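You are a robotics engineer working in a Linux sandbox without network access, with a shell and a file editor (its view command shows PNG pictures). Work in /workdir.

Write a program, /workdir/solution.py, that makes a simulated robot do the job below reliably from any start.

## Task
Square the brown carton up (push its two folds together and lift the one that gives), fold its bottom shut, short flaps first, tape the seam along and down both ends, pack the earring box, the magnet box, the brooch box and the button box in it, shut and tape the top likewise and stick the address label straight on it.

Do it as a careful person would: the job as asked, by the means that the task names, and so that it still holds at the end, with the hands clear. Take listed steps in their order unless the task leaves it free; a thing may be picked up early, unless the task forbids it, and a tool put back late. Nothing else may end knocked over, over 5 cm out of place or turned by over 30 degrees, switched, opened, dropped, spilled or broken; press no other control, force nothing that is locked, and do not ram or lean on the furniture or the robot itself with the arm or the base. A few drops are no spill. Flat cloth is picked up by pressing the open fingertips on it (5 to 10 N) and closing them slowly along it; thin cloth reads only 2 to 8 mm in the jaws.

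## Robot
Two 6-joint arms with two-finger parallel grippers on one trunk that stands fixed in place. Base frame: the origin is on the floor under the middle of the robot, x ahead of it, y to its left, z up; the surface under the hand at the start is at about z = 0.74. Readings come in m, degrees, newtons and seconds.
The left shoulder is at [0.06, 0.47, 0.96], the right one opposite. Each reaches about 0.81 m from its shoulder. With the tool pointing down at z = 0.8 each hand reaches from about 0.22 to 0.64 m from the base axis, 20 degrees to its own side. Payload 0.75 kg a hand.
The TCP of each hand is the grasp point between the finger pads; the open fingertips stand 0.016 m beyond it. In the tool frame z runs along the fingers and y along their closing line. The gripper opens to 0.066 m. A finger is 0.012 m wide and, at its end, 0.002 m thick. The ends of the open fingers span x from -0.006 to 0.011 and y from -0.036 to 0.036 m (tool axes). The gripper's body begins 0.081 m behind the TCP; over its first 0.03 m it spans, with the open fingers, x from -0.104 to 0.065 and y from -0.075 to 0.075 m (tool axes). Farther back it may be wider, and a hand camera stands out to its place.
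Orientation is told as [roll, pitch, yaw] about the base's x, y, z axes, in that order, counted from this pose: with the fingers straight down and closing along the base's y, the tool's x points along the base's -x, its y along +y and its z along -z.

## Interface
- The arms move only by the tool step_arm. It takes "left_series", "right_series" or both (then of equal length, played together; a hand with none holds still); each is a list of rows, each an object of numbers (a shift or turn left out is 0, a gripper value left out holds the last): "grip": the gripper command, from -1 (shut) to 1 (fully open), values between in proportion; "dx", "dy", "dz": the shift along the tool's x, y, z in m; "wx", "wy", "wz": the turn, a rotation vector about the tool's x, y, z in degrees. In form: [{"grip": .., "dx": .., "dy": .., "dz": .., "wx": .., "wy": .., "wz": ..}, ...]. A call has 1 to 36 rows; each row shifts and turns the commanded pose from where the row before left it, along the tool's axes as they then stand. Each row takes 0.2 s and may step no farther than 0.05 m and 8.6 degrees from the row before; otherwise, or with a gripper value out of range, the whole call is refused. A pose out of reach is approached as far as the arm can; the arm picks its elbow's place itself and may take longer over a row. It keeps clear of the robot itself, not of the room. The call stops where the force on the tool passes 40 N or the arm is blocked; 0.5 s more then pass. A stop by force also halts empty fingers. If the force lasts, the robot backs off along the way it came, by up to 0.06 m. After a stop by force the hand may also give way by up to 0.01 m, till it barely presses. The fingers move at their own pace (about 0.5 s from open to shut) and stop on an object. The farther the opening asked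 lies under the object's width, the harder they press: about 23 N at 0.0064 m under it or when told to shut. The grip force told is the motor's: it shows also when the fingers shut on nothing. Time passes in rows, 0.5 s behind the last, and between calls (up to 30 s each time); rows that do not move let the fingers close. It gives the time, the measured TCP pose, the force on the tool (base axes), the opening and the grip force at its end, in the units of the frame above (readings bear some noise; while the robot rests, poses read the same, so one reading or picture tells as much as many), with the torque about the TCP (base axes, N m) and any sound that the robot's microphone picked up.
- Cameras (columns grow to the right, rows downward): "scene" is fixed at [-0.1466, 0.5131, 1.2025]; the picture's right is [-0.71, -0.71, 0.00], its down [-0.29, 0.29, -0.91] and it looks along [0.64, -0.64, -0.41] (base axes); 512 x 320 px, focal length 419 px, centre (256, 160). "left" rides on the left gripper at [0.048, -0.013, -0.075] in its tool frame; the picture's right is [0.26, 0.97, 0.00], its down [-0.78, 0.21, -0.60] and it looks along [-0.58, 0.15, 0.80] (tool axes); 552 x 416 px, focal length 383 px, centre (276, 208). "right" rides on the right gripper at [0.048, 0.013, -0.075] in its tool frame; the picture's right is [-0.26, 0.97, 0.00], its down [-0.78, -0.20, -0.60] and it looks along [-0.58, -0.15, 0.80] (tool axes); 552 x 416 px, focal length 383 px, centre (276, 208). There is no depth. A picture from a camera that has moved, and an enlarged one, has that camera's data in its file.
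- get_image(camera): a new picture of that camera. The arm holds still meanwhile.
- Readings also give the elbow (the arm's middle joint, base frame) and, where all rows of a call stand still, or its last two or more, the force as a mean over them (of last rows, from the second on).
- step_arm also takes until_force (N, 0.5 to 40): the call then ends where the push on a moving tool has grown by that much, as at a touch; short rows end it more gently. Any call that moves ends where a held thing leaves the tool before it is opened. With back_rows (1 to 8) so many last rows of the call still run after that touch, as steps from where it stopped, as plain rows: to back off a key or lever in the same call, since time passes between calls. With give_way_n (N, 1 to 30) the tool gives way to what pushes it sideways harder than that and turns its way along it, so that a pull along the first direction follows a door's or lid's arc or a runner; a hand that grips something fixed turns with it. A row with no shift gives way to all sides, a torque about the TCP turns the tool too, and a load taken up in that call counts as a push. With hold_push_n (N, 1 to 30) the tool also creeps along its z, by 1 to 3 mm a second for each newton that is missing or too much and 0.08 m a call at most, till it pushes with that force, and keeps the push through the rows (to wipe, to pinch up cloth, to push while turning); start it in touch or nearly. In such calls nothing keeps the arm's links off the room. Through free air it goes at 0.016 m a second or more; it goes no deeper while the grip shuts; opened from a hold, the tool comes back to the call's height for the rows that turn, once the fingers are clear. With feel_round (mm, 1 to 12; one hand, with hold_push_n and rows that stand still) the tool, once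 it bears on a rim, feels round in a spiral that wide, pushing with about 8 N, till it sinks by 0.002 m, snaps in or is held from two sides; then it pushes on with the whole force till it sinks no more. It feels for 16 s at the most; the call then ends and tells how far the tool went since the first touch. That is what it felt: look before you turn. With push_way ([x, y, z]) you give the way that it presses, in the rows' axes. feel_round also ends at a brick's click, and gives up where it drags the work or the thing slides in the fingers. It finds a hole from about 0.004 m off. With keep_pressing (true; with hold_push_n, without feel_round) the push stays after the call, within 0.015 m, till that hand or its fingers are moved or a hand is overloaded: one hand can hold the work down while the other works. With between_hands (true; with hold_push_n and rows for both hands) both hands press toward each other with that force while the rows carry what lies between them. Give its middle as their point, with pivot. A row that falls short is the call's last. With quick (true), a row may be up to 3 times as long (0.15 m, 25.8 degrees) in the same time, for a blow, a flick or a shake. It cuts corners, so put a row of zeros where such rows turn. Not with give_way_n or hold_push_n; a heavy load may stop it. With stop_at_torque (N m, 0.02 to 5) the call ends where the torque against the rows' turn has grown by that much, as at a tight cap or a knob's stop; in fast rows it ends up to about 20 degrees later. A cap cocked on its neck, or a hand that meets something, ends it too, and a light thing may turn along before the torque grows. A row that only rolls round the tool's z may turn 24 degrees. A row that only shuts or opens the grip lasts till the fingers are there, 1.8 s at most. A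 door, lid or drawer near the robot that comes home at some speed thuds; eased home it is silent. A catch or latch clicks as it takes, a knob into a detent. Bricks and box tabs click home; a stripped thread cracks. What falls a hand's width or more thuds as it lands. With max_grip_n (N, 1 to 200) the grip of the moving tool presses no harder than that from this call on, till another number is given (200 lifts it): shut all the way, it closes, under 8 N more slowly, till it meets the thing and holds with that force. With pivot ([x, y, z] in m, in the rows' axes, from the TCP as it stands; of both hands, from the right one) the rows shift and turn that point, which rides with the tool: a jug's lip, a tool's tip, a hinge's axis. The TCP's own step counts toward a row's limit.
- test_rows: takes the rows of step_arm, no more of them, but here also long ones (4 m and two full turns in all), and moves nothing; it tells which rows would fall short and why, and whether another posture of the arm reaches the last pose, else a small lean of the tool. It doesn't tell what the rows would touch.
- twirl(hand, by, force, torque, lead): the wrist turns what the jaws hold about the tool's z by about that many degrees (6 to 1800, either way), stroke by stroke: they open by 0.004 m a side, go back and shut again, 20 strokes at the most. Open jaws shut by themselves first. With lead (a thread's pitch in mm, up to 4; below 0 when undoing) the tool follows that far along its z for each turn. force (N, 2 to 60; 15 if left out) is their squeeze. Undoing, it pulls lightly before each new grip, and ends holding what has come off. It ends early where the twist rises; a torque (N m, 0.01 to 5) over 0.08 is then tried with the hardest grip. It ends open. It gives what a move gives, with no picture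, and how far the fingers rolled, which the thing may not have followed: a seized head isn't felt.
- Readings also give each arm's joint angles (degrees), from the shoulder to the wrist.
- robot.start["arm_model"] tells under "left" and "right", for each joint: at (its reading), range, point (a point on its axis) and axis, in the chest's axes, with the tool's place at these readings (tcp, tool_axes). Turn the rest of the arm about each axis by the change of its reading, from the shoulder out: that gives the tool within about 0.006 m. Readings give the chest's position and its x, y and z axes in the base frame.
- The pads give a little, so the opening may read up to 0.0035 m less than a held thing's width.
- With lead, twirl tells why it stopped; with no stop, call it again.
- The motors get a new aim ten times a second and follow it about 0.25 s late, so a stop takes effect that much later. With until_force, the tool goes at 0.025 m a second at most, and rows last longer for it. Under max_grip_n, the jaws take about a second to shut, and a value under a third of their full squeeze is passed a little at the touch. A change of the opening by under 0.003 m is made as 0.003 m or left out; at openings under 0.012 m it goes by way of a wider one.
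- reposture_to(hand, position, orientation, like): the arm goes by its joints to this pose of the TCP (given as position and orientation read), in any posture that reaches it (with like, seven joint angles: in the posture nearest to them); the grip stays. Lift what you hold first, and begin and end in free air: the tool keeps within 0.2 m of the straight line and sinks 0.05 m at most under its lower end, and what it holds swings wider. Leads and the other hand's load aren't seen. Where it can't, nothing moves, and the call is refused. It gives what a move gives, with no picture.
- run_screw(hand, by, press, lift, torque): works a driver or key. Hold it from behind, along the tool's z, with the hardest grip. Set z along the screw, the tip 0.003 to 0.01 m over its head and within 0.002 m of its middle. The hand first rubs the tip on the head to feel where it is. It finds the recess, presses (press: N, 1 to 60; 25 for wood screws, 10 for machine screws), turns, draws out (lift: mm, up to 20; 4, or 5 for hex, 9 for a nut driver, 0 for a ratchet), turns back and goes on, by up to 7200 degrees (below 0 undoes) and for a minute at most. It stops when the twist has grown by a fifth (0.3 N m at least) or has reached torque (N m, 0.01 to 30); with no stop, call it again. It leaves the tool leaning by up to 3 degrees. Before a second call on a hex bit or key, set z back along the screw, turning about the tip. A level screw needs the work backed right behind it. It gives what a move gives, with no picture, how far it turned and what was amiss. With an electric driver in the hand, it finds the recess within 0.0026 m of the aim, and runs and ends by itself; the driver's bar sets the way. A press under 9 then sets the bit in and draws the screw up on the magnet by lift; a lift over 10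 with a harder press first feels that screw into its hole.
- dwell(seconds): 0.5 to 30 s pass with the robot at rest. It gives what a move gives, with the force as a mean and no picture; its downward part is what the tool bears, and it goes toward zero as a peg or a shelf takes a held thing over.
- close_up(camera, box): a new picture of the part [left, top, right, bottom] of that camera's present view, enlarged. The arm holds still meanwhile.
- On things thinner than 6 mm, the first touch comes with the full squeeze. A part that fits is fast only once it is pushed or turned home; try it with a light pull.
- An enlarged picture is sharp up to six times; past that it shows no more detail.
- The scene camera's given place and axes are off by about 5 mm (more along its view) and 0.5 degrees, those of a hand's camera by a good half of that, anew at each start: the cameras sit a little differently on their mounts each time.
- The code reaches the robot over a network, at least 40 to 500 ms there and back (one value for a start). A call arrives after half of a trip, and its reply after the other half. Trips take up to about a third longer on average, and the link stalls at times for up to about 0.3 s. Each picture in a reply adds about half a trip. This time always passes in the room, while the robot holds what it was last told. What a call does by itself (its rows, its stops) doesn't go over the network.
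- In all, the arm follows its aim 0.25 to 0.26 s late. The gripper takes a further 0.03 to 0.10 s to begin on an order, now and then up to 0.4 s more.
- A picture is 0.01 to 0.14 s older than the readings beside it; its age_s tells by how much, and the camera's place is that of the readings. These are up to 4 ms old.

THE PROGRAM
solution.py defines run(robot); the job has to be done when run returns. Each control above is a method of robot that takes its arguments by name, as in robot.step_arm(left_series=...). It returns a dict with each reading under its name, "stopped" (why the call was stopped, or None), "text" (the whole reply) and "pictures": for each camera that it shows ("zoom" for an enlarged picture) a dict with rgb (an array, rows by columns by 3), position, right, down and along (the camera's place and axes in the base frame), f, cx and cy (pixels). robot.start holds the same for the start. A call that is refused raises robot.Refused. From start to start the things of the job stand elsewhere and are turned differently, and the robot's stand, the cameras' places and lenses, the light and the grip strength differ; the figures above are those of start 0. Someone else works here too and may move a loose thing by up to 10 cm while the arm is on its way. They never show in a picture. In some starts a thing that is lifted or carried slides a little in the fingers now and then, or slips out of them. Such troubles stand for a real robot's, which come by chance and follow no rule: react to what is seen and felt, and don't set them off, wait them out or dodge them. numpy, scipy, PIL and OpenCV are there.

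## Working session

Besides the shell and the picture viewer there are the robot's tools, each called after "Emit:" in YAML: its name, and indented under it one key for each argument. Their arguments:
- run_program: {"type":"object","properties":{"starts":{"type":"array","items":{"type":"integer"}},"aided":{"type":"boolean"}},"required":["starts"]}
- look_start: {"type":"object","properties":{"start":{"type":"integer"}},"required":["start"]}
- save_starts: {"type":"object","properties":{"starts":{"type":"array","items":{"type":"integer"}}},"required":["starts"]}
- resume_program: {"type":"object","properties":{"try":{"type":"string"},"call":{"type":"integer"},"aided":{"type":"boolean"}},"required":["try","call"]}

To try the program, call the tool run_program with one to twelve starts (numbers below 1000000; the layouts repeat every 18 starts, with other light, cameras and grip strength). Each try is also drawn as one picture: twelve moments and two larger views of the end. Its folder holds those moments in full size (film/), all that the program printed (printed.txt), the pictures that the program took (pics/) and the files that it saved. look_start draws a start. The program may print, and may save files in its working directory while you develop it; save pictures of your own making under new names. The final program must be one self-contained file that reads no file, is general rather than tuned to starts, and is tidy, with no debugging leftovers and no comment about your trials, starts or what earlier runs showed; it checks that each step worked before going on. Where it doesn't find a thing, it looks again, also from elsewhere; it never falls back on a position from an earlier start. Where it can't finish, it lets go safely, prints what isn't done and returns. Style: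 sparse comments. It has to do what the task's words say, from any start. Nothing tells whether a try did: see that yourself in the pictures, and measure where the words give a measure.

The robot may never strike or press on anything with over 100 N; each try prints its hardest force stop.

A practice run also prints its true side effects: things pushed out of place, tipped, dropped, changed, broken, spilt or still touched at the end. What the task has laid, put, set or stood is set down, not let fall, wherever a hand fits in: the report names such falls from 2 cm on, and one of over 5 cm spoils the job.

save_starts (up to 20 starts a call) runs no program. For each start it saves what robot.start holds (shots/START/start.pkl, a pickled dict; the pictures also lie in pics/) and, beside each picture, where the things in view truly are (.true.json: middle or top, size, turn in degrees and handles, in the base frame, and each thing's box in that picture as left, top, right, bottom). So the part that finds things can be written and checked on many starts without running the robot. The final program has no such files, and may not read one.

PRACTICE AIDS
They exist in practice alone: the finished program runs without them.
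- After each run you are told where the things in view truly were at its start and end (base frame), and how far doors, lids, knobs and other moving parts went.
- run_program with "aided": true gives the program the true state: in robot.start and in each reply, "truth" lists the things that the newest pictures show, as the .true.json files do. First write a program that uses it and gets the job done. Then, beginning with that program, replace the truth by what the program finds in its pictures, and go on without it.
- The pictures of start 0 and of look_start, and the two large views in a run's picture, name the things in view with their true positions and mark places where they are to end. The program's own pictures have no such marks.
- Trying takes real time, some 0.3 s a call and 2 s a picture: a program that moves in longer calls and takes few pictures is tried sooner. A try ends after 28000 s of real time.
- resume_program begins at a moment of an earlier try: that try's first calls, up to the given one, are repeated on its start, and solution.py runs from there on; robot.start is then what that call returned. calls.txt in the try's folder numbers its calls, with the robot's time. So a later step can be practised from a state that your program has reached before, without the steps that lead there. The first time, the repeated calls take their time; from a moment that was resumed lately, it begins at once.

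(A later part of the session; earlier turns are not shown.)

```bash
cd /workdir; cat src/12_robot.py
```

```text
# ---------------------------------------------------------------- the robot

class Arm:
    """Kinematics and shape of one arm, its calibration and the state of its command."""
    UPPER, FORE, HAND, CRANK = 0.3059, 0.3, 0.2, 11.31
    LOW = vec(-170, -100, 6, -170, -101, -171)
    HIGH = vec(170, 67, 174, 170, 122, 171)
    FRICTION, BINDING = vec(0.14, 0.38, 0.38, 0.14, 0.18, 0.19), vec(0, 1.05, 0, 0, 0, 0)
    SAG = vec(0, 2.05, 0.8, 7.0, 2.5, 0)
    GIVE = vec(0.3, 0.23, 0.23, 0.6, 0.4, 3.0)
    SWEEP = np.radians([0.6, 0.6, 0.45, 0.25, 0.3, 0.15])
    FINGER = np.array([[0.003, 0.002, 0.010, 0.007], [0.002, 0.005, -0.005, 0.011],
                       [-0.001, 0.009, -0.025, 0.016], [-0.005, 0.013, -0.05, 0.022]])
    PALM = np.array([[x, y, -0.081, 0.014] for x in (-0.019, 0.009) for y in np.linspace(-0.064, 0.064, 6)]
                    + [[-0.082, 0, -0.115, 0.031], [-0.045, 0, -0.135, 0.022]])

    def __init__(self, name, model):
        self.name = name
        self.side = 1 if name == 'left' else -1
        self.shoulder = vec(*model['point'][1]) + vec(0, 0, 0.96)
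        self.signs = vec(-self.side, 1, 1, -self.side, 1, -self.side)
        self.offset = np.zeros(6)
        self.mount = Pose(np.zeros(3))
        self.bias = np.zeros(6)
        self.drift = np.zeros(6)
        self.command = self.goal = self.q = self.read = self.read_q = self.force = self.camera = self.lens = None
        self.gap = 0.066
        self.load, self.held = None, np.zeros((0, 4))
        self.weight, self.centre_of_mass = 0.0, np.zeros(3)

    def chain(self, q):
        """Tool pose, joint axes and a point on each axis, for one posture or many."""
        q = np.transpose(q)
        R = spin(2, q[0])
        elbow = self.shoulder + self.UPPER * (R @ spin(1, q[1] + self.CRANK))[..., 2]
        fore = R @ spin(1, q[1] + q[2] - 90)
        wrist = elbow + self.FORE * fore[..., 0]
        rolled = fore @ spin(0, q[3])
        bent = rolled @ spin(1, q[4])
        tool = bent @ spin(0, q[5]) @ spin(1, 90)
        base = self.shoulder + 0 * elbow
        directions = np.array([R[..., 2], R[..., 1], R[..., 1], fore[..., 0], rolled[..., 1], bent[..., 0]])
        return Pose(wrist + self.HAND * tool[..., 2], tool), directions, np.array([base, base, elbow, wrist, wrist, wrist])

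    def forward(self, q):
        return self.chain(q)[0]

    def inverse(self, pose, near):
        w = pose.p - self.HAND * pose.R[:, 2] - self.shoulder
        a, b = self.UPPER, self.FORE
        d = np.clip(norm(w), 0.05, a + b - 1e-6)
        lift = np.degrees(np.arctan2(w[2], np.hypot(w[0], w[1])) + np.arccos((a * a + d * d - b * b) / (2 * a * d)))
        slope = lift - 180 + np.degrees(np.arccos((a * a + b * b - d * d) / (2 * a * b)))
        q = vec(heading(w), 90 - lift - self.CRANK, lift + self.CRANK - slope, 0, 0, 0)
        M = spin(1, slope) @ spin(2, -q[0]) @ pose.R @ spin(1, -90)
        wrist = np.degrees([np.arctan2(M[1, 0], -M[2, 0]), np.arccos(np.clip(M[0, 0], -1, 1)), np.arctan2(M[0, 1], M[0, 2])])
        options = [near[3:] + wrap(v - near[3:]) for v in (wrist, vec(wrist[0] + 180, -wrist[1], wrist[2] + 180))]
        q[3:] = min(options, key=lambda v: norm(v - near[3:]))
        return q

    def postures(self, pose):
        q = self.inverse(pose, vec(0, 0, 0, 0, 90, 0))
        return [np.r_[q[:3], wrap(w)] for w in (q[3:], vec(q[3] + 180, -q[4], q[5] + 180))]

    def track(self, poses, q, step=0.025, twist=8.0):
        """Joint angles along straight lines through the poses, beginning at q."""
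        qs = [q]
        for a, b in zip(poses, poses[1:]):
            shift, angle = a.apart(b)
            n = int(max(shift / step, angle / twist)) + 1
            for k in range(1, n + 1):
                qs.append(self.inverse(a.toward(b, k / n), qs[-1]))
        return np.array(qs)

    def margin(self, q):
        """Degrees left before a joint limit or the stretched elbow."""
        q = np.atleast_2d(q)
        r = q - self.offset
        return float(min((r - self.LOW).min(), (self.HIGH - r).min(), q[:, 2].min() - self.CRANK - 12))

    def bend(self, q):
        """Degrees from the straight wrist, near which rows can't be followed."""
        return np.abs(q[..., 4] - self.offset[4])

    def hand(self, gap=None):
        """Rows of centre and radius in the tool's frame: 17 for wrist and palm, then the fingers and, with no gap given, their load."""
        finger = self.FINGER + [0, (self.gap if gap is None else gap) / 2, 0, 0]
        return np.vstack([[[0, 0, -0.16, 0.034], [0, 0, -0.122, 0.034], [0.049, -0.013 * self.side, -0.088, 0.021]],
                          self.PALM, finger, finger * [1, -1, 1, 1], self.held[:None if gap is None else 0]])

    def body(self, q, gap=None):
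        """Centres and radii of spheres that cover the arm: 10 for the links, then the hand."""
        (tool, _, joints), hand = self.chain(q), self.hand(gap)
        centres = np.concatenate([np.linspace(joints[1], joints[2], 7, axis=-2)[..., 3:, :],
                                  np.linspace(joints[2], joints[3], 7, axis=-2)[..., 1:, :],
                                  tool.p[..., None, :] + hand[:, :3] @ np.swapaxes(tool.R, -1, -2)], -2)
        return centres, np.r_[[0.042] * 4, [0.036] * 6, hand[:, 3]]

    def uprightness(self, qs):
        """How far the top of the held thing points up, from -1 to 1."""
        return self.forward(qs).R[:, 2] @ self.load[1].pose.R[:, 2] if self.load else np.ones(len(qs))

    def hulls(self, q):
        """Convex pieces of the arm, for masking pictures."""
        tool = self.forward(q)
        for s in (1, -1):
            yield tool @ np.array([[x, s * (self.gap / 2 + y), 0.0175 - d] for d in np.linspace(0, 0.09, 19)
                                   for x in (-0.0045 - 0.42 * d, 0.0105 + 0.17 * d) for y in (-0.0012, 0.004 + 0.42 * d)])
        ball = Rotation.create_group('O').apply(unit([1, 2, 3])) * 1.3
        centres, radii = self.body(q)
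        for group in (np.s_[:4], np.s_[3:10], np.s_[9:12], np.s_[13:25], np.s_[25:27], np.s_[11:13]):
            yield (centres[group, None] + radii[group, None, None] * ball).reshape(-1, 3)

    def bearing(self, pose, force, at=None):
        """The aim with which the soft joints, standing at pose, push with that force."""
        q = self.inverse(pose, self.q)
        tool, directions, points = self.chain(q)
        torque = (directions * np.cross((pose.p if at is None else at) - points, force)).sum(1)
        return pose @ tool.inv @ self.forward(q + self.GIVE * torque)

    def motor_aim(self, q, drift):
        """The pose to command so that the sagging, sticking joints arrive at q."""
        tool, directions, points = self.chain(q)
        lever = lambda j, p: np.cross(p - points[j], -Z) @ directions[j]
        hand = tool.p - 0.11 * tool.R[:, 2]
        load = vec(0, 0.4 * lever(1, points[2]) + 0.6 * lever(1, points[3]), 0.4 * lever(2, points[3]), 0, 0, 0)
        load += [0.7 * lever(j, hand) for j in range(6)]
        carried = self.weight * vec(*[lever(j, tool @ self.centre_of_mass) for j in range(6)])
        friction = self.FRICTION + self.BINDING * np.abs(load + 0.11 * carried)
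        return self.forward(q - self.offset - self.SAG * load - self.GIVE * carried + friction * drift + self.bias)

    def take(self, reading):
        self.read = Pose(reading[self.name + '_position'], rpy(*reading[self.name + '_orientation']))
        near = np.delete(reading[self.name + '_joint angles'], 2) * self.signs
        self.read_q = self.inverse(self.read, near)
        self.gap = reading[self.name + '_finger_gap']
        self.force = vec(*reading[self.name + '_force'])

    @property
    def now(self):
        return self.forward(self.read_q + self.offset)

    def rebase(self):
        self.q = self.read_q + self.offset
        self.goal = self.forward(self.q)

    def true_camera(self, pose, read_q):
        return self.forward(read_q + self.offset) @ self.forward(read_q).inv @ pose @ self.mount


class Rig:
    """Both arms and the cameras, in calibrated coordinates."""

    def __init__(self, robot):
        self.robot = robot
        self.arms = {h: Arm(h, robot.start['arm_model'][h]) for h in HANDS}
        self.left, self.right = self.arms['left'], self.arms['right']
        self.scene = Camera(robot.start['pictures']['scene'])
        self.take(robot.start)
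        for arm in self.arms.values():
            arm.rebase()
            arm.command = arm.read
            arm.camera = Camera(robot.start['pictures'][arm.name])
            arm.lens = arm.read.inv @ arm.camera.pose

    def take(self, reading):
        self.reading = reading
        for arm in self.arms.values():
            arm.take(reading)

    def call(self, name, **arguments):
        reply = getattr(self.robot, name)(**arguments)
        if 'left_position' in reply:
            self.take(reply)
        return reply

    def look(self, name, box=None):
        if box is None:
            view = Camera(self.call('get_image', camera=name)['pictures'][name])
        else:
            view = Camera(self.call('close_up', camera=name, box=[int(b) for b in box])['pictures']['zoom'])
        view.name, view.told = name, view.pose
        if name == 'scene':
            view.pose = self.scene.pose
        else:
            arm = self.arms[name]
            view.read_q = arm.read_q
            view.pose = arm.true_camera(view.told, view.read_q)
        for arm in self.arms.values():
            for k, hull in enumerate(arm.hulls(arm.read_q + arm.offset)):
                if k < 2 or arm.name != name:
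                    view.hide(hull)
        return view

    def reposture(self, hand, q):
        """Goes by the joints, which also pins the commanded pose down."""
        arm = self.arms[hand]
        arm.drift = np.sign(q - arm.q)
        aim = arm.motor_aim(q, arm.drift)
        angles = Rotation.from_matrix(aim.R @ DOWN).as_euler('xyz', degrees=True)
        self.call('reposture_to', hand=hand, position=aim.p.tolist(), orientation=angles.tolist(),
                  like=np.insert((q - arm.offset) * arm.signs, 2, 0).tolist())
        arm.command, arm.q, arm.goal = aim, q.copy(), arm.forward(q)

    def move(self, left=None, right=None, step=0.03, twist=7.0, **options):
        """Straight lines through the given poses."""
        ways = {h: w if isinstance(w, list) else [w] for h, w in zip(HANDS, (left, right)) if w is not None}
        tracks = {h: [] for h in ways}
        at = {h: self.arms[h].goal for h in ways}
        q = {h: self.arms[h].q for h in ways}
        for leg in zip(*ways.values()):
            spans = np.array([at[h].apart(to) for h, to in zip(ways, leg)]).max(0)
            n = max(1, int(np.ceil(max(spans[0] / step, spans[1] / twist) - 1e-6)))
            for h, to in zip(ways, leg):
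                for k in range(1, n + 1):
                    q[h] = self.arms[h].inverse(at[h].toward(to, k / n), q[h])
                    tracks[h].append(q[h])
                at[h] = to
        self.play(tracks, **options)

    def swing(self, left=None, right=None, pace=6.5, **options):
        """Straight lines in joint space to the given joint angles."""
        ends = {h: q for h, q in zip(HANDS, (left, right)) if q is not None}
        n = max(1, int(np.ceil(max(np.abs(q - self.arms[h].q).max() for h, q in ends.items()) / pace)))
        self.play({h: list(np.linspace(self.arms[h].q, q, n + 1)[1:]) for h, q in ends.items()}, **options)

    def play(self, tracks, grip=None, rest=0, **options):
        grips = grip if isinstance(grip, dict) else {h: grip for h in tracks}
        steps = {}
        for h, track in tracks.items():
            arm = self.arms[h]
            q, drift, steps[h] = arm.q, arm.drift, []
            for to in track + track[-1:] * rest:
                if arm.margin(to) < min(-2.0, arm.margin(q) - 0.01):
                    raise Trouble(f'a place is out of reach of the {h} arm')
                drift = np.clip(drift + (to - q) / 0.12, -1, 1)
                steps[h].append((to, drift, arm.motor_aim(to, drift)))
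                q = to
        rows = {h: [] for h in tracks}
        last = {h: self.arms[h].command for h in tracks}
        for group in zip(*steps.values()):
            spans = np.array([last[h].apart(s[2]) for h, s in zip(tracks, group)]).max(0)
            n = max(1, int(np.ceil(max(spans[0] / 0.048, spans[1] / 8.4))))
            for h, (q, drift, aim) in zip(tracks, group):
                rows[h] += [(q, drift, last[h].toward(aim, k / n)) for k in range(1, n + 1)]
                last[h] = aim
        for first in range(0, len(next(iter(rows.values()))), 36):
            series = {}
            for h in tracks:
                arm, series[h + '_series'] = self.arms[h], []
                for q, drift, aim in rows[h][first:first + 36]:
                    d = arm.command.inv @ aim
                    row = dict(zip(('dx', 'dy', 'dz', 'wx', 'wy', 'wz'), np.r_[d.p, rotvec(d.R)].tolist()))
                    if grips.get(h) is not None:
                        row['grip'] = float(grips[h])
                    series[h + '_series'].append(row)
                    arm.command, arm.q, arm.drift = aim, q, drift
                arm.goal = arm.forward(arm.q)
            reply = self.call('step_arm', **series, **options)
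            short = 'out of reach' in reply['text']
            if short or reply['stopped']:
                for h in tracks:
                    arm = self.arms[h]
                    arm.command = arm.read
                    arm.rebase()
                    if short:
                        with suppress(self.robot.Refused):
                            self.reposture(h, arm.q)
                raise (Trouble if reply['stopped'] else Strayed)('a move stopped short: ' + (reply['stopped'] or 'out of reach'))

    def grip(self, hand, gap, rest=1, **options):
        value = np.clip(gap / 0.033 - 1, -1, 1)
        self.play({hand: [self.arms[hand].q]}, grip=value, rest=rest, **options)
        return self.arms[hand].gap

    def settle(self, *hands, within=0.0015, tries=3):
        """Takes up what the joints still lack of the goal; for free air."""
        for _ in range(tries):
            late = [h for h in hands if self.arms[h].now.apart(self.arms[h].goal)[0] > within
                    or self.arms[h].now.apart(self.arms[h].goal)[1] > within * 500]
            if not late:
                break
            for h in late:
                arm = self.arms[h]
                error = np.clip(arm.q - arm.read_q - arm.offset, -2, 2)
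                back = (error * arm.drift < 0) & (np.abs(error) > 0.15)
                arm.bias = np.clip(arm.bias + np.where(error * arm.drift > 0, 0.9, 0.6 * back) * error, -3, 3)
                arm.drift = np.where(back | (error * arm.drift > 0), np.sign(error), arm.drift)
            self.play({h: [self.arms[h].q] for h in late})
```

```bash
cd /workdir; sed -n 80,200p dev/h.py; cat dev/t.py | head -40; cat dev/go
```

```text
    st = pickle.load(open('/workdir/shots/0/start.pkl', 'rb')); rb = Stub(); rb.start = st
    s = Top(rb); s.start0 = st; s.n = 0; s.extra = {}; s.truth = {}
    return s
def last(k=1): return subprocess.getoutput(f'/workdir/dev/L {k}')
def views(run=None):
    run = run or last()
    if '/' not in run: run = '/workdir/runs/' + run
    V = {int(os.path.basename(f).split('_')[0]): pickle.load(open(f, 'rb')) for f in sorted(glob.glob(run + '/v/*.pkl'))}
    for v in V.values():
        v.free = v.free.astype(np.float32) if hasattr(v, 'free') else np.where(v.clear, 9, 0).astype(np.float32)
    return dict(sorted(V.items()))
def sheet(ims, cols=3, scale=1.0, out='/workdir/tmp/m.png', labels=None):
    from PIL import Image, ImageDraw
    L = []
    for i, a in enumerate(ims):
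        lab = labels[i] if labels else ''
        if hasattr(a, 'rgb'): lab = lab or f'{getattr(a, "n", "")} {getattr(a, "name", "")}'; a = a.rgb
        im = Image.fromarray(a).convert('RGB'); im = im.resize((int(im.width * scale), int(im.height * scale)), Image.LANCZOS)
        ImageDraw.Draw(im).text((3, 3), lab, fill=(255, 255, 0)); L.append(im)
    w = max(i.width for i in L); rows = [L[i:i + cols] for i in range(0, len(L), cols)]; hs = [max(i.height for i in r) for r in rows]
    W = Image.new('RGB', (w * min(cols, len(L)), sum(hs)))
    for j, r in enumerate(rows):
        for i, im in enumerate(r): W.paste(im, (i * w, sum(hs[:j])))
    W.save(out)
def up(v, k):
    w = Stub(); w.rgb = cv2.resize(cv2.convertScaleAbs(v.rgb, alpha=1.25), None, fx=k, fy=k, interpolation=cv2.INTER_CUBIC); w.v = v; w.k = k; w.n = getattr(v, 'n', ''); w.name = getattr(v, 'name', '')
    return w
def line(w, P, col=(255, 0, 0), closed=False):
    P = np.asarray(P)
    if (((P - w.v.pose.p) @ w.v.pose.R[:, 2]) < 0.005).any(): return
    uv = (w.v.project(P) + 0.5) * w.k - 0.5
    cv2.polylines(w.rgb, [np.round(np.clip(uv, -9000, 9000) * 16).astype(np.int32)], closed, col, 1, cv2.LINE_AA, 4)
def cuboid(w, T, lo, hi, col=(255, 0, 0)):
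    for z in (lo[2], hi[2]): line(w, T @ np.array([[lo[0], lo[1], z], [hi[0], lo[1], z], [hi[0], hi[1], z], [lo[0], hi[1], z]]), col, True)
    for x in (lo[0], hi[0]):
        for y in (lo[1], hi[1]): line(w, T @ np.array([[x, y, lo[2]], [x, y, hi[2]]]), col)
def tpose(t): return Pose(t['centre'], turn(Z * t['yaw']))
def cam_mount(g, hand):
    a0 = Pose(g.start0[hand + '_position'], rpy(*g.start0[hand + '_orientation']))
    return a0.inv @ Camera(g.start0['pictures'][hand]).pose @ g.arms[hand].mount
def shot(g, hand, p, half):
    a = g.arms[hand]; v = Camera(g.start0['pictures'][hand]); v.pose = a.now @ cam_mount(g, hand)
    c = v.project(p); r = v.f * half / norm(p - v.pose.p)
    return g.look(hand, [max(0, c[0] - 1.33 * r), max(0, c[1] - r), min(552, c[0] + 1.33 * r), min(416, c[1] + r)])
def gaze(g, hand, R, at, dist):
    """tool pose with axes R whose camera sees `at` between the fingertips"""
    M = cam_mount(g, hand); d = unit(vec(-0.012, 0, 0.016) - M.p)
    return Pose(at - R @ (M.p + d * dist), R)
def rect(v, T, z, x0, x1, y0, y1, res=0.0005, grid=0.02):
    xs = np.arange(x0, x1, res); ys = np.arange(y1, y0, -res)
    P = np.stack([*np.meshgrid(xs, ys), np.full((len(ys), len(xs)), z)], -1)
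    uv = v.project(T @ P).astype(np.float32)
    im = cv2.remap(cv2.convertScaleAbs(v.rgb, alpha=1.25), uv[..., 0], uv[..., 1], cv2.INTER_LINEAR)
    if grid:
        for x in np.arange(np.ceil(x0 / grid), x1 / grid) * grid:
            c = int(round((x - x0) / res)); im[::3, min(c, im.shape[1] - 1)] = (0, 255, 255); cv2.putText(im, f'{x*1000:.0f}', (c + 1, 9), 0, 0.3, (255, 255, 0))
        for y in np.arange(np.ceil(y0 / grid), y1 / grid) * grid:
            c = int(round((y1 - y) / res)); im[min(c, im.shape[0] - 1), ::3] = (0, 255, 255); cv2.putText(im, f'{y*1000:.0f}', (0, c - 1), 0, 0.3, (255, 255, 0))
    return im
DRY = bool(os.environ.get('DRY'))
if DRY:
    _play = Rig.play
    def play(s, tracks, **k):
        for h, t in tracks.items():
            a = s.arms[h]; Q = np.array([a.q] + t); mg = [a.margin(q) for q in Q]; i = int(np.argmin(mg))
            jump = np.abs(np.diff(Q, axis=0)).max()
            flag = mg[i] < 3 or jump > 14 or np.abs(Q[:, 4]).min() < 8
            if flag or os.environ['DRY'] == '2': builtins.print(f"#{s.n + 1} {h[0]} n={len(t)} end {np.round(Q[-1]).astype(int)} margin {mg[i]:.0f} at {np.round(Q[i]).astype(int)} jump {jump:.0f} q5min {np.abs(Q[:, 4]).min():.0f} {'<<<' if flag else ''}")
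        return _play(s, tracks, **k)
    Rig.play = play
    def call(s, name, **k):
        s.n += 1
        for a in s.arms.values(): a.read_q = a.q - a.offset; a.read = a.forward(a.read_q)
        return dict(s.reading, stopped=None, text='', pictures={n: s.start0['pictures'][k.get('camera', 'scene')] for n in ('left', 'right', 'scene', 'zoom')})
    Rig.call = call
    _rep = Rig.reposture
    def mark(s, name, **k):
        if 'LAYOUT' in os.environ: pickle.dump(s, open(f"/workdir/ck/dry_{name.rsplit('_', 1)[0]}_{os.environ['LAYOUT']}.pkl", 'wb'))
    def show(*a): pass
    def state(*a): pass
def why(g, hand, poses, gap=None, touch=(), instead=None, beside=()):
    a = g.arms[hand]; out = []
    for q in a.postures(poses[0]):
        qs = a.track(poses, q); c, r = a.body(qs, each(gap, hand)); worst = []
        for name, t in {**g.things, **(instead or {})}.items():
            if not t: continue
            d = Solid(t.blocks()).distance(c.reshape(-1, 3)).reshape(len(c), -1) - r
            if name in touch: d = d[:, :27]
            worst.append((round(d.min() * 1000), name, int(d.min(0).argmin()), f'{d.min(1).argmin()}/{len(qs)}'))
        o = g.arms[HANDS[1 - HANDS.index(hand)]]
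        for k, oq in enumerate(beside): d = between((c, r), o.body(oq)) - 0.01; worst.append((round(d.min() * 1000), 'arm', int(d.min(0).argmin()), k))
        k = int(np.argmin([a.margin(x) for x in qs]))
        out.append(f'm {a.margin(qs):.0f} {np.round(qs[k]).astype(int)} q5 {np.abs(qs[:, 4]).min():.0f} {min(worst)}')
    return ' | '.join(out)
def short(o): return re.sub(r'<bound method Job.(\w+) of [^>]*>>', r'\1', short_(o))
def short_(o): return re.sub(r'np.(?:float|int)64\(([^)]*)\)', r'\1', re.sub(r'(\.\d{3})\d+', r'\1', str(o)))
_enter = Mover.enter
def enter_(s, way, options, what, gap=None, touch=(), instead=None, beside=(), **k):
    t0 = time.process_time(); keep = Mover.choose; got = []
    def choose(*a, **kk):
        r = keep(*a, **kk); Mover.choose = keep
        if r:
            sc = {h[0]: (round(s.arms[h].margin(qs)), round(1000 * Room(s, h, touch, instead, beside).clearance(qs, each(gap, h)).min())) for h, qs in r[1].items()}
            print(f'#{s.n} {what}:', short(r[0]), str(sc).replace("'", ''), f'{time.process_time() - t0:.0f}s')
        else:
            shown = 0
            for o in sorted(options, key=lambda o: o[0]):
                w = way(*o[1:])
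                if w and shown < 3:
                    shown += 1
                    for h, p in w.items(): print('  WHY', what, short(o), h, why(s, h, p, gap, touch, instead, beside))
        return r
    Mover.choose = choose
    return _enter(s, way, options, what, gap, touch, instead, beside, **k)
Mover.enter = enter_
_path = Room.path
def path_(s, a, b, margin, u, n, *more):
    r = _path(s, a, b, margin, u, n, *more); c = s.clearance(np.array([a, b])) * 1000
    if (r is None and u) or (r and c.min() < -6): print(f'   path {s.arm.name} {margin} {"FAILED" if r is None else len(r)} ends {c.round()}')
    return r
Room.path = path_
"""truth helpers"""
from h import *
WALLS = ['brown carton', 'right wall', 'back wall', 'left wall']; SIDES = ['front', 'right', 'back', 'left']
def true_carton(T, guess, n=None):
    T = {k: t for k, t in T.items() if n is None or t['n'] >= n}
    c = guess.at(guess.pose); pts = []
    for k in range(4):
        if WALLS[k] in T:
            pts.append((3 * k, T[WALLS[k]]['centre']))
            if k: c.angles[0] = 180 - T[WALLS[k]]['now'] if k == 2 else T[WALLS[k]]['now']
        for e, end in enumerate(('bottom', 'top')):
            t = T.get(f'{SIDES[k]} {end} flap')
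            if t: pts.append((3 * k + 1 + e, t['centre'])); c.angles[1 + k + 4 * e] = t['now']
    if len(pts) < 3: return None
    L = c.at(Pose(0 * Z)).blocks(); A = np.array([L[i].pose.p for i, _ in pts]); B = np.array([p for _, p in pts])
    def res(x): return np.r_[((Pose(x[:3], turn(x[3:]) @ guess.pose.R) @ A) - B).ravel(), x[3:] * 1e-6]
    r = least_squares(res, np.r_[guess.pose.p, 0, 0, 0], x_scale=[0.01] * 3 + [3] * 3); x = r.x
    c.pose = Pose(x[:3], turn(x[3:]) @ guess.pose.R); c.miss = np.abs(r.fun).max()
    return c
def true_thing(g, name, n=None):
    T = g.truth
    if name == 'carton': return true_carton(T, g.things.get('carton') or Carton(Pose((0.4, -0.1, 0.8), spin(2, -90) @ spin(0, 90))), n)
    t = T.get({'gun': 'red tape gun', 'feeder': 'address label', 'leaflet': 'carton leaflet'}.get(name, name))
    if not t or (n is not None and t['n'] < n): return None
    P = tpose(t)
    if name in BOXES: return Box(name, P @ Pose(-Z * BOXES[name][2] / 2, spin(2, 90 * (name[:2] == 'br'))))
    if name == 'gun': return Gun(P)
    if name == 'feeder': return Thing(flat(*(P @ vec(0, 0.026, 0))[:2], t['yaw']), FEEDER)
    if name == 'leaflet': return leaflet(flat(*(P @ vec(0, -0.099, 0))[:2], t['yaw'] + 90))
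def world(g, flat_carton=True):
    g.things = fixtures(g)
    for name in [*BOXES, 'gun', 'feeder', 'leaflet'] + ['carton'] * flat_carton:
        t = true_thing(g, name)
        if t: g.things[name] = t
        elif name == 'leaflet': g.things[name] = leaflet(flat(0.618 + 0.05 * (g.truth['address label']['centre'][0] > 0.61), -0.2, 0))
        else: print('no truth for', name)
    foot = g.things['leaflet'].pose
    if not hasattr(g, 'gun_home'): g.gun_home = g.things['gun'].pose
    g.edge = 0.255 + 0.05 * (g.truth['address label']['centre'][0] > 0.61)
    g.depth = float(np.clip((foot @ vec(0, -0.13 - foot.p[1], 0))[0] - 0.19, 0.385, 0.44))
#!/bin/bash
# go CK 'python statements'  -> writes solution.py
cat > /workdir/solution.py <<EOF
import sys; sys.path.insert(0, '/workdir/dev')
from t import *
def run(robot):
    g = begin(robot, '$1'.replace('@', tag_of()))
    try:
$(echo "$2" | sed 's/^/        /')
    except Trouble as e:
        print('TROUBLE', e); mark(g, 'trouble_' + tag_of())
EOF
```

```bash
cd /workdir; cat src/14_plan.py; cat src/20_calib.py
```

```text
# ---------------------------------------------------------------- planning

class Room:
    """What one arm has to keep clear of; only its fingers and their load may meet what it is to touch."""

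    def __init__(self, rig, hand, touch=(), instead=None, beside=None):
        self.arm = rig.arms[hand]
        blocks = {name: thing.blocks() for name, thing in {**rig.things, **(instead or {})}.items() if thing}
        self.everything = Solid([b for group in blocks.values() for b in group])
        self.untouchable = Solid([b for name, group in blocks.items() if name not in touch for b in group])
        other = rig.arms[HANDS[1 - HANDS.index(hand)]]
        beside = [other.q] if beside is None else beside
        self.others = [[np.concatenate(part) for part in zip(*(other.body(q - offset) for q in beside))] for offset in (0, other.offset)]
        self.trunk = Solid(blocks['robot'])

    def clearance(self, qs, gap=None):
        centres, radii = self.arm.body(np.atleast_2d(qs), gap)
        gaps = [solid.distance(centres[:, part].reshape(-1, 3)).reshape(len(centres), -1) - radii[part]
                for solid, part in ((self.everything, np.s_[:27]), (self.untouchable, np.s_[27:]))]
        gaps.append(between((centres[:, :7], radii[:7]), (centres[:, 12:], radii[12:])))
        # The robot guards itself by its readings, so those need room as well.
        read = self.arm.body(np.atleast_2d(qs) - self.arm.offset, gap)[0]
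        gaps.append(self.trunk.distance(read[:, 7:27].reshape(-1, 3)).reshape(len(read), -1) - radii[7:27] + 0.004)
        gaps += [between((mine, radii), other) - 0.008 for mine, other in zip((centres, read), self.others) if other]
        return np.hstack(gaps).min(1)

    def rate(self, poses, gap=None):
        """The better wrist posture for a way through the poses, as (score, joint angles); below 0 it can't be done."""
        best = -9.0, None
        for q in self.arm.postures(poses[0]):
            if self.arm.margin(q) < 0:
                continue
            qs = self.arm.track(poses, q)
            slack = min(self.arm.margin(qs) / 12, (self.arm.bend(qs).min() - 10) / 15, 1)
            if slack > max(best[0], 0) - 0.3:
                slack = min(slack, self.clearance(qs, gap).min() / 0.02)
                if slack > 0:
                    slack *= 1 - np.abs(q - self.arm.q).sum() / 4000
            if slack > best[0]:
                best = slack, qs
        return best

    def path(self, start, goal, margin, run_up, attempts, lean=0.2):
        """Corners of a joint space path that keeps the margin, but near its ends only what these have."""
        arm, rng = self.arm, np.random.default_rng(0)
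        ends = np.array([start, goal])
        given = self.clearance(ends) - 0.002
        least = arm.uprightness(ends).min() - lean

        def free(a, b):
            qs = np.linspace(a, b, int(np.abs(b - a) @ arm.SWEEP / 0.015) + 2)
            way = np.abs(qs[:, None] - ends) @ arm.SWEEP
            need = np.minimum(given + 0.08 * way, np.maximum(given, 0.006) + 0.08 * np.maximum(way - run_up, 0)).min(1, initial=margin)
            return (all((self.clearance(qs[k::4]) >= need[k::4]).all() for k in range(min(4, len(qs))))
                    and arm.uprightness(qs).min() > least)

        def trace(tree, k):
            return [] if k is None else trace(tree, tree[k][1]) + [tree[k][0]]

        def grow(tree, to, reach):
            k = int((np.abs(np.array([node[0] for node in tree]) - to) @ arm.SWEEP).argmin())
            share = min(1.0, reach / (np.abs(to - tree[k][0]) @ arm.SWEEP + 1e-9))
            q = tree[k][0] + (to - tree[k][0]) * share
            if free(tree[k][0], q):
                tree.append((q, k))
                return q

        if free(start, goal):
            return [start, goal]
        trees = [(start, None)], [(goal, None)]
        for attempt in range(attempts):
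            mine, theirs = trees[attempt % 2], trees[1 - attempt % 2]
            if attempt < 16 or attempt % 6 < 2:
                near = mine[rng.integers(len(mine))][0]
                pose = arm.forward(near)
                to = arm.inverse(pose + rng.uniform(0.03, 0.1) * unit(Z - rng.random() * pose.R[:, 2] + rng.normal(size=3) * min(attempt / 60, 0.6)), near)
            else:
                spread = vec(15, 20, 20, 20, 20, 20) * rng.uniform(0.2, 1.5 + attempt / 300)
                to = start + (goal - start) * rng.integers(3) / 2 + rng.normal(size=6) * spread - vec(0, 10, 0, 0, 0, 0)
            q = grow(mine, np.clip(to, arm.LOW + vec(8, 60, 30, 8, 8, 8), arm.HIGH - 8), rng.choice([0.08, 0.25, 1.0]))
            if q is not None and grow(theirs, q, 9.0) is not None:
                corners = trace(trees[0], len(trees[0]) - 1) + trace(trees[1], len(trees[1]) - 1)[-2::-1]
                for _ in range(40):
                    i, j = sorted(rng.integers(len(corners) - 1, size=2))
                    a, b = (corners[k] + (corners[k + 1] - corners[k]) * rng.random() for k in (i, j))
                    if i < j and len(corners) - (j - i) < 6 and free(a, b):
                        corners[i + 1:j + 1] = a, b
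                    k = rng.integers(len(corners))
                    if 0 < k < len(corners) - 1 and free(corners[k - 1], corners[k + 1]):
                        del corners[k]
                return corners


def between(a, b):
    """For each sphere of a, the gap to the nearest sphere of b."""
    squares = (b[0] ** 2).sum(-1)[..., None] + (a[0] ** 2).sum(-1)[..., None, :] - 2 * b[0] @ np.swapaxes(a[0], -1, -2)
    return (np.sqrt(np.abs(squares)) - b[1][:, None]).min(-2) - a[1]


def each(value, hand):
    return value.get(hand) if isinstance(value, dict) else value


class Mover(Rig):
    """Adds moves that keep clear of the known things."""

    def __init__(self, robot):
        super().__init__(robot)
        self.things = fixtures(self)

    def travel(self, hand, q, gap=None):
        arm, room = self.arms[hand], Room(self, hand)
        pace = 0.024 if arm.load else 0.035
        if gap is not None and abs(gap - arm.gap) > 0.003:
            for where in (arm.q, q, self.home(hand)):
                spare = [room.clearance(where, g)[0] for g in np.linspace(arm.gap, gap, 4)]
                if min(spare) > min(0.012, max(spare)) - 0.002:
                    break
            self.travel(hand, where)
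            self.grip(hand, gap)
        # Now and then the arm strays from a way that passes through the straight wrist.
        for attempt in range(4):
            with suppress(Strayed):
                return None if np.array_equal(q, arm.q) else self.play({hand: self.route(room, q, pace)}, rest=1)
        raise Trouble(f'the {hand} arm does not follow its way')

    @staticmethod
    def route(room, q, pace):
        arm, track = room.arm, []
        searches = (0.025, 0, 200), (0.023, 0.2, 1000), (0.01, 0.2, 3000), (0.02, 0.2, 1000, 2)
        corners = next(filter(None, (room.path(arm.q, q, *search) for search in searches)), None)
        if corners is None:
            raise Trouble(f'no free way for the {arm.name} arm')
        arm.bias = np.zeros(6)
        for a, b in zip(corners, corners[1:]):
            tips = arm.body(np.linspace(a, b, 9))[0][:, 10:]
            length = np.linalg.norm(np.diff(tips, axis=0), axis=2).max(1).sum()
            track += list(np.linspace(a, b, int(max(length / pace, np.abs(b - a).max() / (200 * pace))) + 2)[1:]) + [b]
        return track

    def choose(self, way, options, gap=None, touch=(), instead=None, beside=(), enough=0.85, least=0.0):
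        """The best of the options (cost, *choices), for which way gives each hand's poses; as (choices, joint tracks)."""
        rooms, best = {}, (least, None)
        for cost, *choices in sorted(options, key=lambda option: option[0]):
            if best[1] and best[0] > enough * (1 - cost):
                break
            score, tracks, ways = 1 - cost, {}, way(*choices)
            for hand, poses in (ways or {}).items():
                if hand not in rooms:
                    rooms[hand] = Room(self, hand, touch, instead, beside)
                slack, tracks[hand] = rooms[hand].rate(poses, each(gap, hand))
                score = min(score, slack * (1 - cost))
                if score <= best[0]:
                    break
            if ways and score > best[0]:
                best = score, (choices, tracks)
        return best[1]

    def enter(self, way, options, what, gap=None, touch=(), instead=None, beside=(), enough=0.85):
        """Goes to the first poses of the best option and gives its choices; the other arm makes room unless it works beside."""
        chosen = self.choose(way, options, gap, touch, instead, beside, enough)
        if chosen is None:
            raise Trouble(f'no way to {what}')
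        choices, tracks = chosen
        for hand, other in (HANDS, HANDS[::-1]):
            if other in tracks and not len(beside):
                needed = tracks[other][:1] if hand in tracks else tracks[other]
                centres, radii = self.arms[other].body(needed)
                if between((centres, radii), self.arms[hand].body(self.arms[hand].q)).min() < 0.04:
                    self.withdraw(hand)
        for hand, qs in tracks.items():
            self.travel(hand, qs[0], each(gap, hand))
        return choices

    def home(self, hand):
        arm = self.arms[hand]
        return min(arm.postures(Pose((0.3, 0.36 * arm.side, 1.02), rpy(0, -25, 0))), key=lambda q: norm(q - arm.q))

    def withdraw(self, hand):
        self.travel(hand, self.home(hand))


# ---------------------------------------------------------------- calibration

def features(view):
    grey = cv2.cvtColor(view.rgb, cv2.COLOR_RGB2GRAY)
    grey = cv2.convertScaleAbs(grey, alpha=200.0 / max(np.percentile(grey, 98), 20))
    points, marks = cv2.SIFT_create(1500, contrastThreshold=0.012).detectAndCompute(grey, (view.free > 8).astype(np.uint8))
    if marks is None:
        return np.zeros((0, 2)), np.zeros((0, 128), np.float32)
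    return np.array([k.pt for k in points]) - 0.25, np.sqrt(marks / (marks.sum(1, keepdims=True) + 1e-9))


def link_features(views, found, slack):
    """Tracks of features that look alike and whose rays meet within slack (radians)."""
    rays = [v.rays(f[0]) for v, f in zip(views, found)]
    rays = [r / np.linalg.norm(r, axis=1, keepdims=True) for r in rays]
    links = []
    for i, a in enumerate(views):
        for j, b in enumerate(views[:i]):
            base = b.pose.p - a.pose.p
            if min(len(rays[i]), len(rays[j])) < 2 or norm(base) < 0.01:
                continue
            cost = 2 - 2 * found[i][1] @ found[j][1].T
            planes = np.cross(base, rays[i])
            planes /= np.linalg.norm(planes, axis=1, keepdims=True)
            cost[np.abs(planes @ rays[j].T) > slack] = 4
            best = cost.argmin(1)
            two = np.partition(cost, 1, axis=1)
            own = np.arange(len(best))
            good = (two[:, 0] < 0.55 * np.minimum(two[:, 1], 0.45)) & (cost.argmin(0)[best] == own)
            own, best = own[good], best[good]
            if slack > 0.02:
                if len(own) < 10:
                    continue
                flat = lambda v, px: (px - v.centre) / v.f
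                kept = cv2.findEssentialMat(flat(a, found[i][0][own]), flat(b, found[j][0][best]), np.eye(3),
                                            cv2.RANSAC, 0.999, 1.2 / a.f)[1]
                if kept is None or kept.sum() < 10:
                    continue
                own, best = own[kept[:, 0] > 0], best[kept[:, 0] > 0]
            links += [((i, int(m)), (j, int(n))) for m, n in zip(own, best)]
    groups = {}
    for a, b in links:
        ga, gb = groups.setdefault(a, {a[0]: a[1]}), groups.setdefault(b, {b[0]: b[1]})
        if ga is not gb and not ga.keys() & gb.keys():
            ga.update(gb)
            groups.update({item: ga for item in gb.items()})
    points, sightings = [], []
    for group in {id(g): g for g in groups.values()}.values():
        across = [np.eye(3) - np.outer(rays[i][k], rays[i][k]) for i, k in group.items()]
        if np.linalg.eigvalsh(sum(across))[0] < 0.01:
            continue
        p = np.linalg.solve(sum(across), sum(Q @ views[i].pose.p for Q, i in zip(across, group)))
        if TABLE - 0.08 < p[2] < 1.1 and 0.2 < p[0] < 1.0:
            sightings += [(i, len(points), *found[i][0][k]) for i, k in group.items()]
            points.append(p)
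    return np.array(points), np.array(sightings)


def adjust(rig, views, points, sightings, blur):
    """Bundle adjustment of the joint offsets, the camera mounts and the scene camera."""
    which, point, pixels = sightings[:, 0].astype(int), sightings[:, 1].astype(int), sightings[:, 2:]
    focal = np.array([v.f for v in views])[which, None]
    centre = np.array([v.centre for v in views])[which]
    spread = np.r_[np.tile([1.0, 1.0, 1.0, 3.0, 3.0, 4.0] + [0.004] * 3 + [0.25] * 3, 2), [0.007] * 3, [0.5] * 3]
    scene_told = Camera(rig.robot.start['pictures']['scene']).pose

    def state():
        parts = [np.r_[a.offset, a.mount.p, rotvec(a.mount.R)] for a in rig.arms.values()]
        d = scene_told.inv @ rig.scene.pose
        return np.r_[parts[0], parts[1], d.p, rotvec(d.R)]

    def apply(x):
        for arm, v in zip(rig.arms.values(), x[:24].reshape(2, 12)):
            arm.offset, arm.mount = v[:6].copy(), Pose(v[6:9], turn(v[9:]))
        rig.scene.pose = scene_told @ Pose(x[24:27], turn(x[27:]))
        for v in views:
            v.pose = rig.scene.pose if v.name == 'scene' else rig.arms[v.name].true_camera(v.told, v.read_q)

    x = state()
    for step in range(24):
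        apply(x)
        moves = np.zeros((len(views), 6, 30))
        for v, m in zip(views, moves):
            first = {'left': 6, 'right': 18, 'scene': 24}[v.name]
            m[:3, first:first + 3], m[3:, first + 3:first + 6] = v.pose.R, np.radians(v.pose.R)
            if v.name != 'scene':
                arm = rig.arms[v.name]
                _, directions, pivots = arm.chain(v.read_q + arm.offset)
                m[:, first - 6:first] = np.radians(np.c_[np.cross(directions, v.pose.p - pivots), directions].T)
        R = np.array([v.pose.R for v in views])[which]
        d = points[point] - np.array([v.pose.p for v in views])[which]
        local = np.einsum('nji,nj->ni', R, d)
        depth = np.maximum(local[:, 2:], 0.02)
        error = centre + focal * local[:, :2] / depth - pixels
        miss = np.linalg.norm(error, axis=1)
        scale = max(0.6, blur * 0.75 ** step)
        weight = (local[:, 2] > 0.03) / (1 + (miss / scale / 2) ** 2) / scale
        lens = np.zeros((len(d), 2, 3))
        lens[:, 0, 0] = lens[:, 1, 1] = 1
        lens[:, :, 2] = -local[:, :2] / depth
        by_point = np.einsum('nij,nkj->nik', lens * (focal / depth * weight[:, None])[:, :, None], R)
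        by_rig = np.concatenate([-by_point, np.cross(by_point, d[:, None, :])], 2) @ moves[which]
        V = np.tile(np.eye(3) * 100.0, (len(points), 1, 1))
        W, g = np.zeros((len(points), 30, 3)), np.zeros((len(points), 3))
        r = error * weight[:, None]
        np.add.at(V, point, by_point.transpose(0, 2, 1) @ by_point)
        np.add.at(W, point, by_rig.transpose(0, 2, 1) @ by_point)
        np.add.at(g, point, np.einsum('nij,ni->nj', by_point, r))
        Vi = np.linalg.inv(V)
        J = by_rig.reshape(-1, 30)
        trust = 0.25
        H = trust * (J.T @ J - np.einsum('pik,pjk->ij', W @ Vi, W)) + np.diag(spread ** -2.0)
        b = trust * (J.T @ r.ravel() - np.einsum('pik,pk->i', W @ Vi, g)) + x / spread ** 2
        dx = -np.linalg.solve(H, b)
        points = points - np.einsum('pij,pj->pi', Vi, g + dx @ W)
        x = x + dx
    apply(x)
    return points, miss, np.linalg.inv(H)


def calibrate(rig, views):
    """Returns the landmarks, how many sightings agree per view, and the uncertainty."""
    found = [features(v) for v in views]
    for slack, blur in ((0.17, 25.0), (0.012, 3.0), (0.005, 1.0)):
        points, sightings = link_features(views, found, slack)
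        if len(points) < 30:
            raise Trouble('too little is seen to calibrate the arms')
        points, miss, covariance = adjust(rig, views, points, sightings, blur)
    good = sightings[miss < 1.2].astype(int)
    for arm in rig.arms.values():
        arm.rebase()
    return points[np.bincount(good[:, 1], minlength=len(points)) >= 3], np.bincount(good[:, 0], minlength=len(views)), covariance


SURVEY = {
    'left': [(-61, -18, 122, 22, 26, -78), (-60, -20, 142, 44, 29, -71), (-24, 9, 82, -32, 93, -51),
             (-33, 26, 65, -40, 97, -66), (-29, 29, 57, -16, 93, 16), (-27, 39, 61, -40, 102, 28),
             (-1, 31, 76, -54, 108, 58), (10, 11, 122, -57, 77, 19), (-39, -12, 125, -71, 22, -26),
             (-47, -7, 130, -17, 22, 39), (4, -18, 152, -77, 49, 75)],
    'right': [(24, 25, 75, 39, 87, 20), (5, -7, 102, 34, 83, 76), (-28, -2, 98, 37, 94, 43),
              (-9, 16, 86, 63, 102, 3), (-44, -27, 119, 44, 80, -61), (-34, -16, 128, 38, 83, -90),
              (24, -33, 151, 73, 23, -38), (51, 7, 93, 5, 71, -30), (46, 7, 75, -18, 97, -38),
              (60, 16, 59, -18, 108, 41), (67, -23, 126, -45, 38, 125)]}


def survey(rig):
    """Looks over the table from many postures and calibrates on what is seen."""
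    for hand, arm in rig.arms.items():
        rig.reposture(hand, arm.inverse(Pose((0.33, 0.2 * arm.side, 1.07), DOWN), vec(0, 0, 90, 0, 90, 0)))
    views = []
    for left, right in zip(SURVEY['left'], SURVEY['right']):
        rig.swing(left=vec(*left), right=vec(*right), rest=2)
        views += [rig.look(h) for h in HANDS]
    views.append(rig.look('scene'))
    return views, calibrate(rig, views)[0]
```

```bash
cd /workdir; sed -n 40,140p dev/t.py; grep -n "def press" -A32 src/40_job.py; grep -n "def reach" -A26 src/40_job.py
```

```text
    g.depth = float(np.clip((foot @ vec(0, -0.13 - foot.p[1], 0))[0] - 0.19, 0.385, 0.44))
def describe(c):
    if isinstance(c, Carton): return f'{ints(c.middle.p * 1000)} yaw {c.yaw:.0f} roll {heading(c.pose.R[2, [2, 1]]):.0f} {ints(c.angles)}'
    return f'{ints(c.pose.p * 1000)} yaw {c.yaw:.0f}'
def find_gauge(g):
    A = []
    for name in ['carton', *BOXES]:
        T = true_thing(g, name)
        if T is None or name not in g.things: continue
        for loc in ([(0, 0, 0.013)] if name in BOXES else [(-0.1, -0.075, 0.1), (0.25, -0.075, 0.1), (-0.1, -0.075, -0.1), (0.25, -0.075, -0.1)]):
            A.append((T.pose @ vec(*loc), g.things[name].pose @ vec(*loc)))
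    if len(A) < 5: return
    A = np.array(A); R = Rotation.align_vectors(A[:, 1] - A[:, 1].mean(0), A[:, 0] - A[:, 0].mean(0))[0].as_matrix()
    g.gauge = Pose(A[:, 1].mean(0) - R @ A[:, 0].mean(0), R)
def ints(v): return str(np.round(v).astype(int).tolist()).replace(', ', ',')
def versus(g, name, n):
    if not hasattr(g, 'gauge') or not g.truth: return ''
    try: T = true_thing(g, name, n)
    except Exception as e: return repr(e)
    if T is None: return 'no truth'
    mine = g.known(name); T = T.at(g.gauge @ T.pose)
    if g.holder(name):
        t = g.truth['red tape gun' if name == 'gun' else name]
        return 'err ' + ints((mine.pose @ (Z * (BOXES[name][2] / 2 if name in BOXES else 0)) - g.gauge @ vec(*t['centre'])) * 1000)
    s = 'err ' + ints((mine.middle.p - T.middle.p) * 1000) + f' {wrap(mine.yaw - T.yaw, 90):.1f}'
    if name == 'carton': s += ' ' + ints(mine.angles - T.angles) * bool(np.abs(mine.angles - T.angles).max() > 5)
    elif name in BOXES and g.truth[name]['tilt'] > 2: s += f" TILT {g.truth[name]['tilt']}"
    return s
_fit = Fit.__init__; _best = Seer.best_fit; LAST = {}
def fit_(f, *a, **k): _fit(f, *a, **k); LAST['fit'] = f
Fit.__init__ = fit_
def best_(g, *a, **k): LAST['fit'] = f = _best(g, *a, **k); return f
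Seer.best_fit = best_
def logged(f):
    def w(g, name, *a, **k):
        if DRY: return True
        n = g.n + 1; old = g.known(name); t0 = time.process_time()
        try: r = f(g, name, *a, **k)
        finally:
            F = LAST['fit']; new = g.known(name); d = np.abs(new.corner_points() - old.corner_points()).max() * 1000
            print(f"   {f.__name__[:3]} #{n}-{g.n} {name} {describe(new)} d{d:.0f} a{F.agreement:.2f}/{len(F.hits)} s{F.doubt[:3].max() * 1000:.1f}", versus(g, name, n), f'{time.process_time() - t0:.0f}s')
        if r is False: print('   MOVED?')
        return r
    return w
Seer.observe = logged(Seer.observe); Seer.unmoved = logged(Seer.unmoved)
def tag_of(): return os.path.basename(os.getcwd()).split('start')[-1] if INRUN else 'dry'
if DRY:
    _grip = Rig.grip
    def grip(g, hand, gap, **k):
        _grip(g, hand, gap, **k); a = g.arms[hand]
        if gap == 0:
            for name, t in g.things.items():
                if name in BOXES and norm(t.pose.p - a.now.p) < 0.04: gap = t.size[1]
                if name == 'gun' and norm(t.pose.p - a.now.p) < 0.08: gap = 0.0218
        a.gap = gap; return gap
    Rig.grip = grip
    def press(g, hand, pose, force, at, most=0): g.move(**{hand: pose}); return 0.0
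    Job.press = press
    Seer.glance = lambda *a, **k: []
    Job.is_taped = lambda g: g.carton.roll in g.carton.taped

NAMES = 'see clear stand shut seal turn fill shut2 seal2 label'.split()
_stock = Seer.take_stock
def stock(g, v): _stock(g, v); find_gauge(g)
Seer.take_stock = stock
_steps = Job.steps
def marked(g):
    def wrap_(name, f):
        def step(): print('==', name, g.n, g.reading['clock'], time.strftime('%H:%M')); f(); mark(g, f'{name}_{tag_of()}')
        step.__name__ = name
        return step
    return [(n, wrap_(k, f)) for k, (n, f) in zip(NAMES, _steps(g))][NAMES.index(getattr(g, 'first', 'see')):]
class Late(BaseException): pass
def whole(g, first='see', hours=3.0):
    g.first = first; Job.steps = marked; t0 = time.time(); call = Rig.call
    def timed(s, *a, **k):
        if time.time() - t0 > hours * 3600: raise Late
        return call(s, *a, **k)
    Rig.call = timed
    try: print('UNDONE', g.work(), g.n, g.reading['clock'], time.strftime('%H:%M'), 'cpu', round(time.process_time()))
    except Late: print('LATE', g.n, g.reading['clock'], 'cpu', round(time.process_time()))
    finally: Rig.call = call
def succeeds(g, action, *a, **k):
    try: action(*a, **k); return True
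    except Exception as e:
        print('TROUBLE', g.n, action.__name__, repr(e)); import traceback
        print('      at', ' > '.join(f.name for f in traceback.extract_tb(e.__traceback__) if f.filename == 'm.py'))
        if not isinstance(e, Trouble): print(traceback.format_exc()[-900:])
        g.troubles = getattr(g, 'troubles', 0) + 1
        if g.troubles < 4 and not DRY: mark(g, f'trouble{g.troubles}_{tag_of()}')
        return False
Job.succeeds = succeeds
def told(f):
    def w(g, *a, **k): r = f(g, *a, **k); print(f'   {f.__name__}{short(a)} -> {r} #{g.n}'); return r
    return w
if DRY: Seer.review = lambda g: None; Seer.contains = lambda g, n: g.carton.lid.apart(g.things[n].pose)[0] < 0.12; Seer.check_grip = lambda g, n: None
else:
    Seer.contains = told(Seer.contains); Seer.follow = told(Seer.follow); Seer.check_grip = logged(Seer.check_grip)
def steps(g, first, last=None):
    S = list(zip(NAMES, [f for _, f in g.steps()])); names = NAMES
    for name, f in S[names.index(first):names.index(last or names[-1]) + 1]:
23:    def reach(self, name, way, options, what, gap=None, touch=(), instead=dict, **more):
24-        """Brings the hands to the start of the best way and looks again, till the thing is where it was planned for."""
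25-        self.review()
26-        for attempt in range(4):
27-            choices = self.enter(way, options, what, gap, (name, *touch), instead(), **more)
28-            ways = self.unmoved(name) and way(*choices)
29-            if ways:
30-                self.move(**{h: poses[0] for h, poses in ways.items()}, rest=1)
31-                self.settle(*ways)
32-                return choices
33-            self.follow(name)
34-        raise Trouble(f'the {name} does not stay in place')
35-
36-    def along(self, ways, part, **options):
37-        return self.move(**{h: poses[part] for h, poses in ways.items()}, **options)
38-
39-    def room_for(self, *placings, name='carton'):
40-        """The leaflet gives way a little, and the thin label on the feeder must not be cut across."""
41-        things = self.things | {'leaflet': self.things['leaflet'].at(self.things['leaflet'].pose + 0.003 * X),
42-                                'overhang': Thing(self.things['feeder'].pose, [((-0.038, -0.0835, 0.055), (0.038, 0, 0.076))])}
43-        others = Solid([b for other, t in things.items() if other not in (name, 'table') for b in t.blocks()])
44-        return others.distance(np.vstack([thing.outline() for thing in placings])).min()
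45-
46-    # ------------------------------------------------------------ moving the carton
47-
48-    @staticmethod
49-    def clasp(carton, arm, roll, slant, swing):
```

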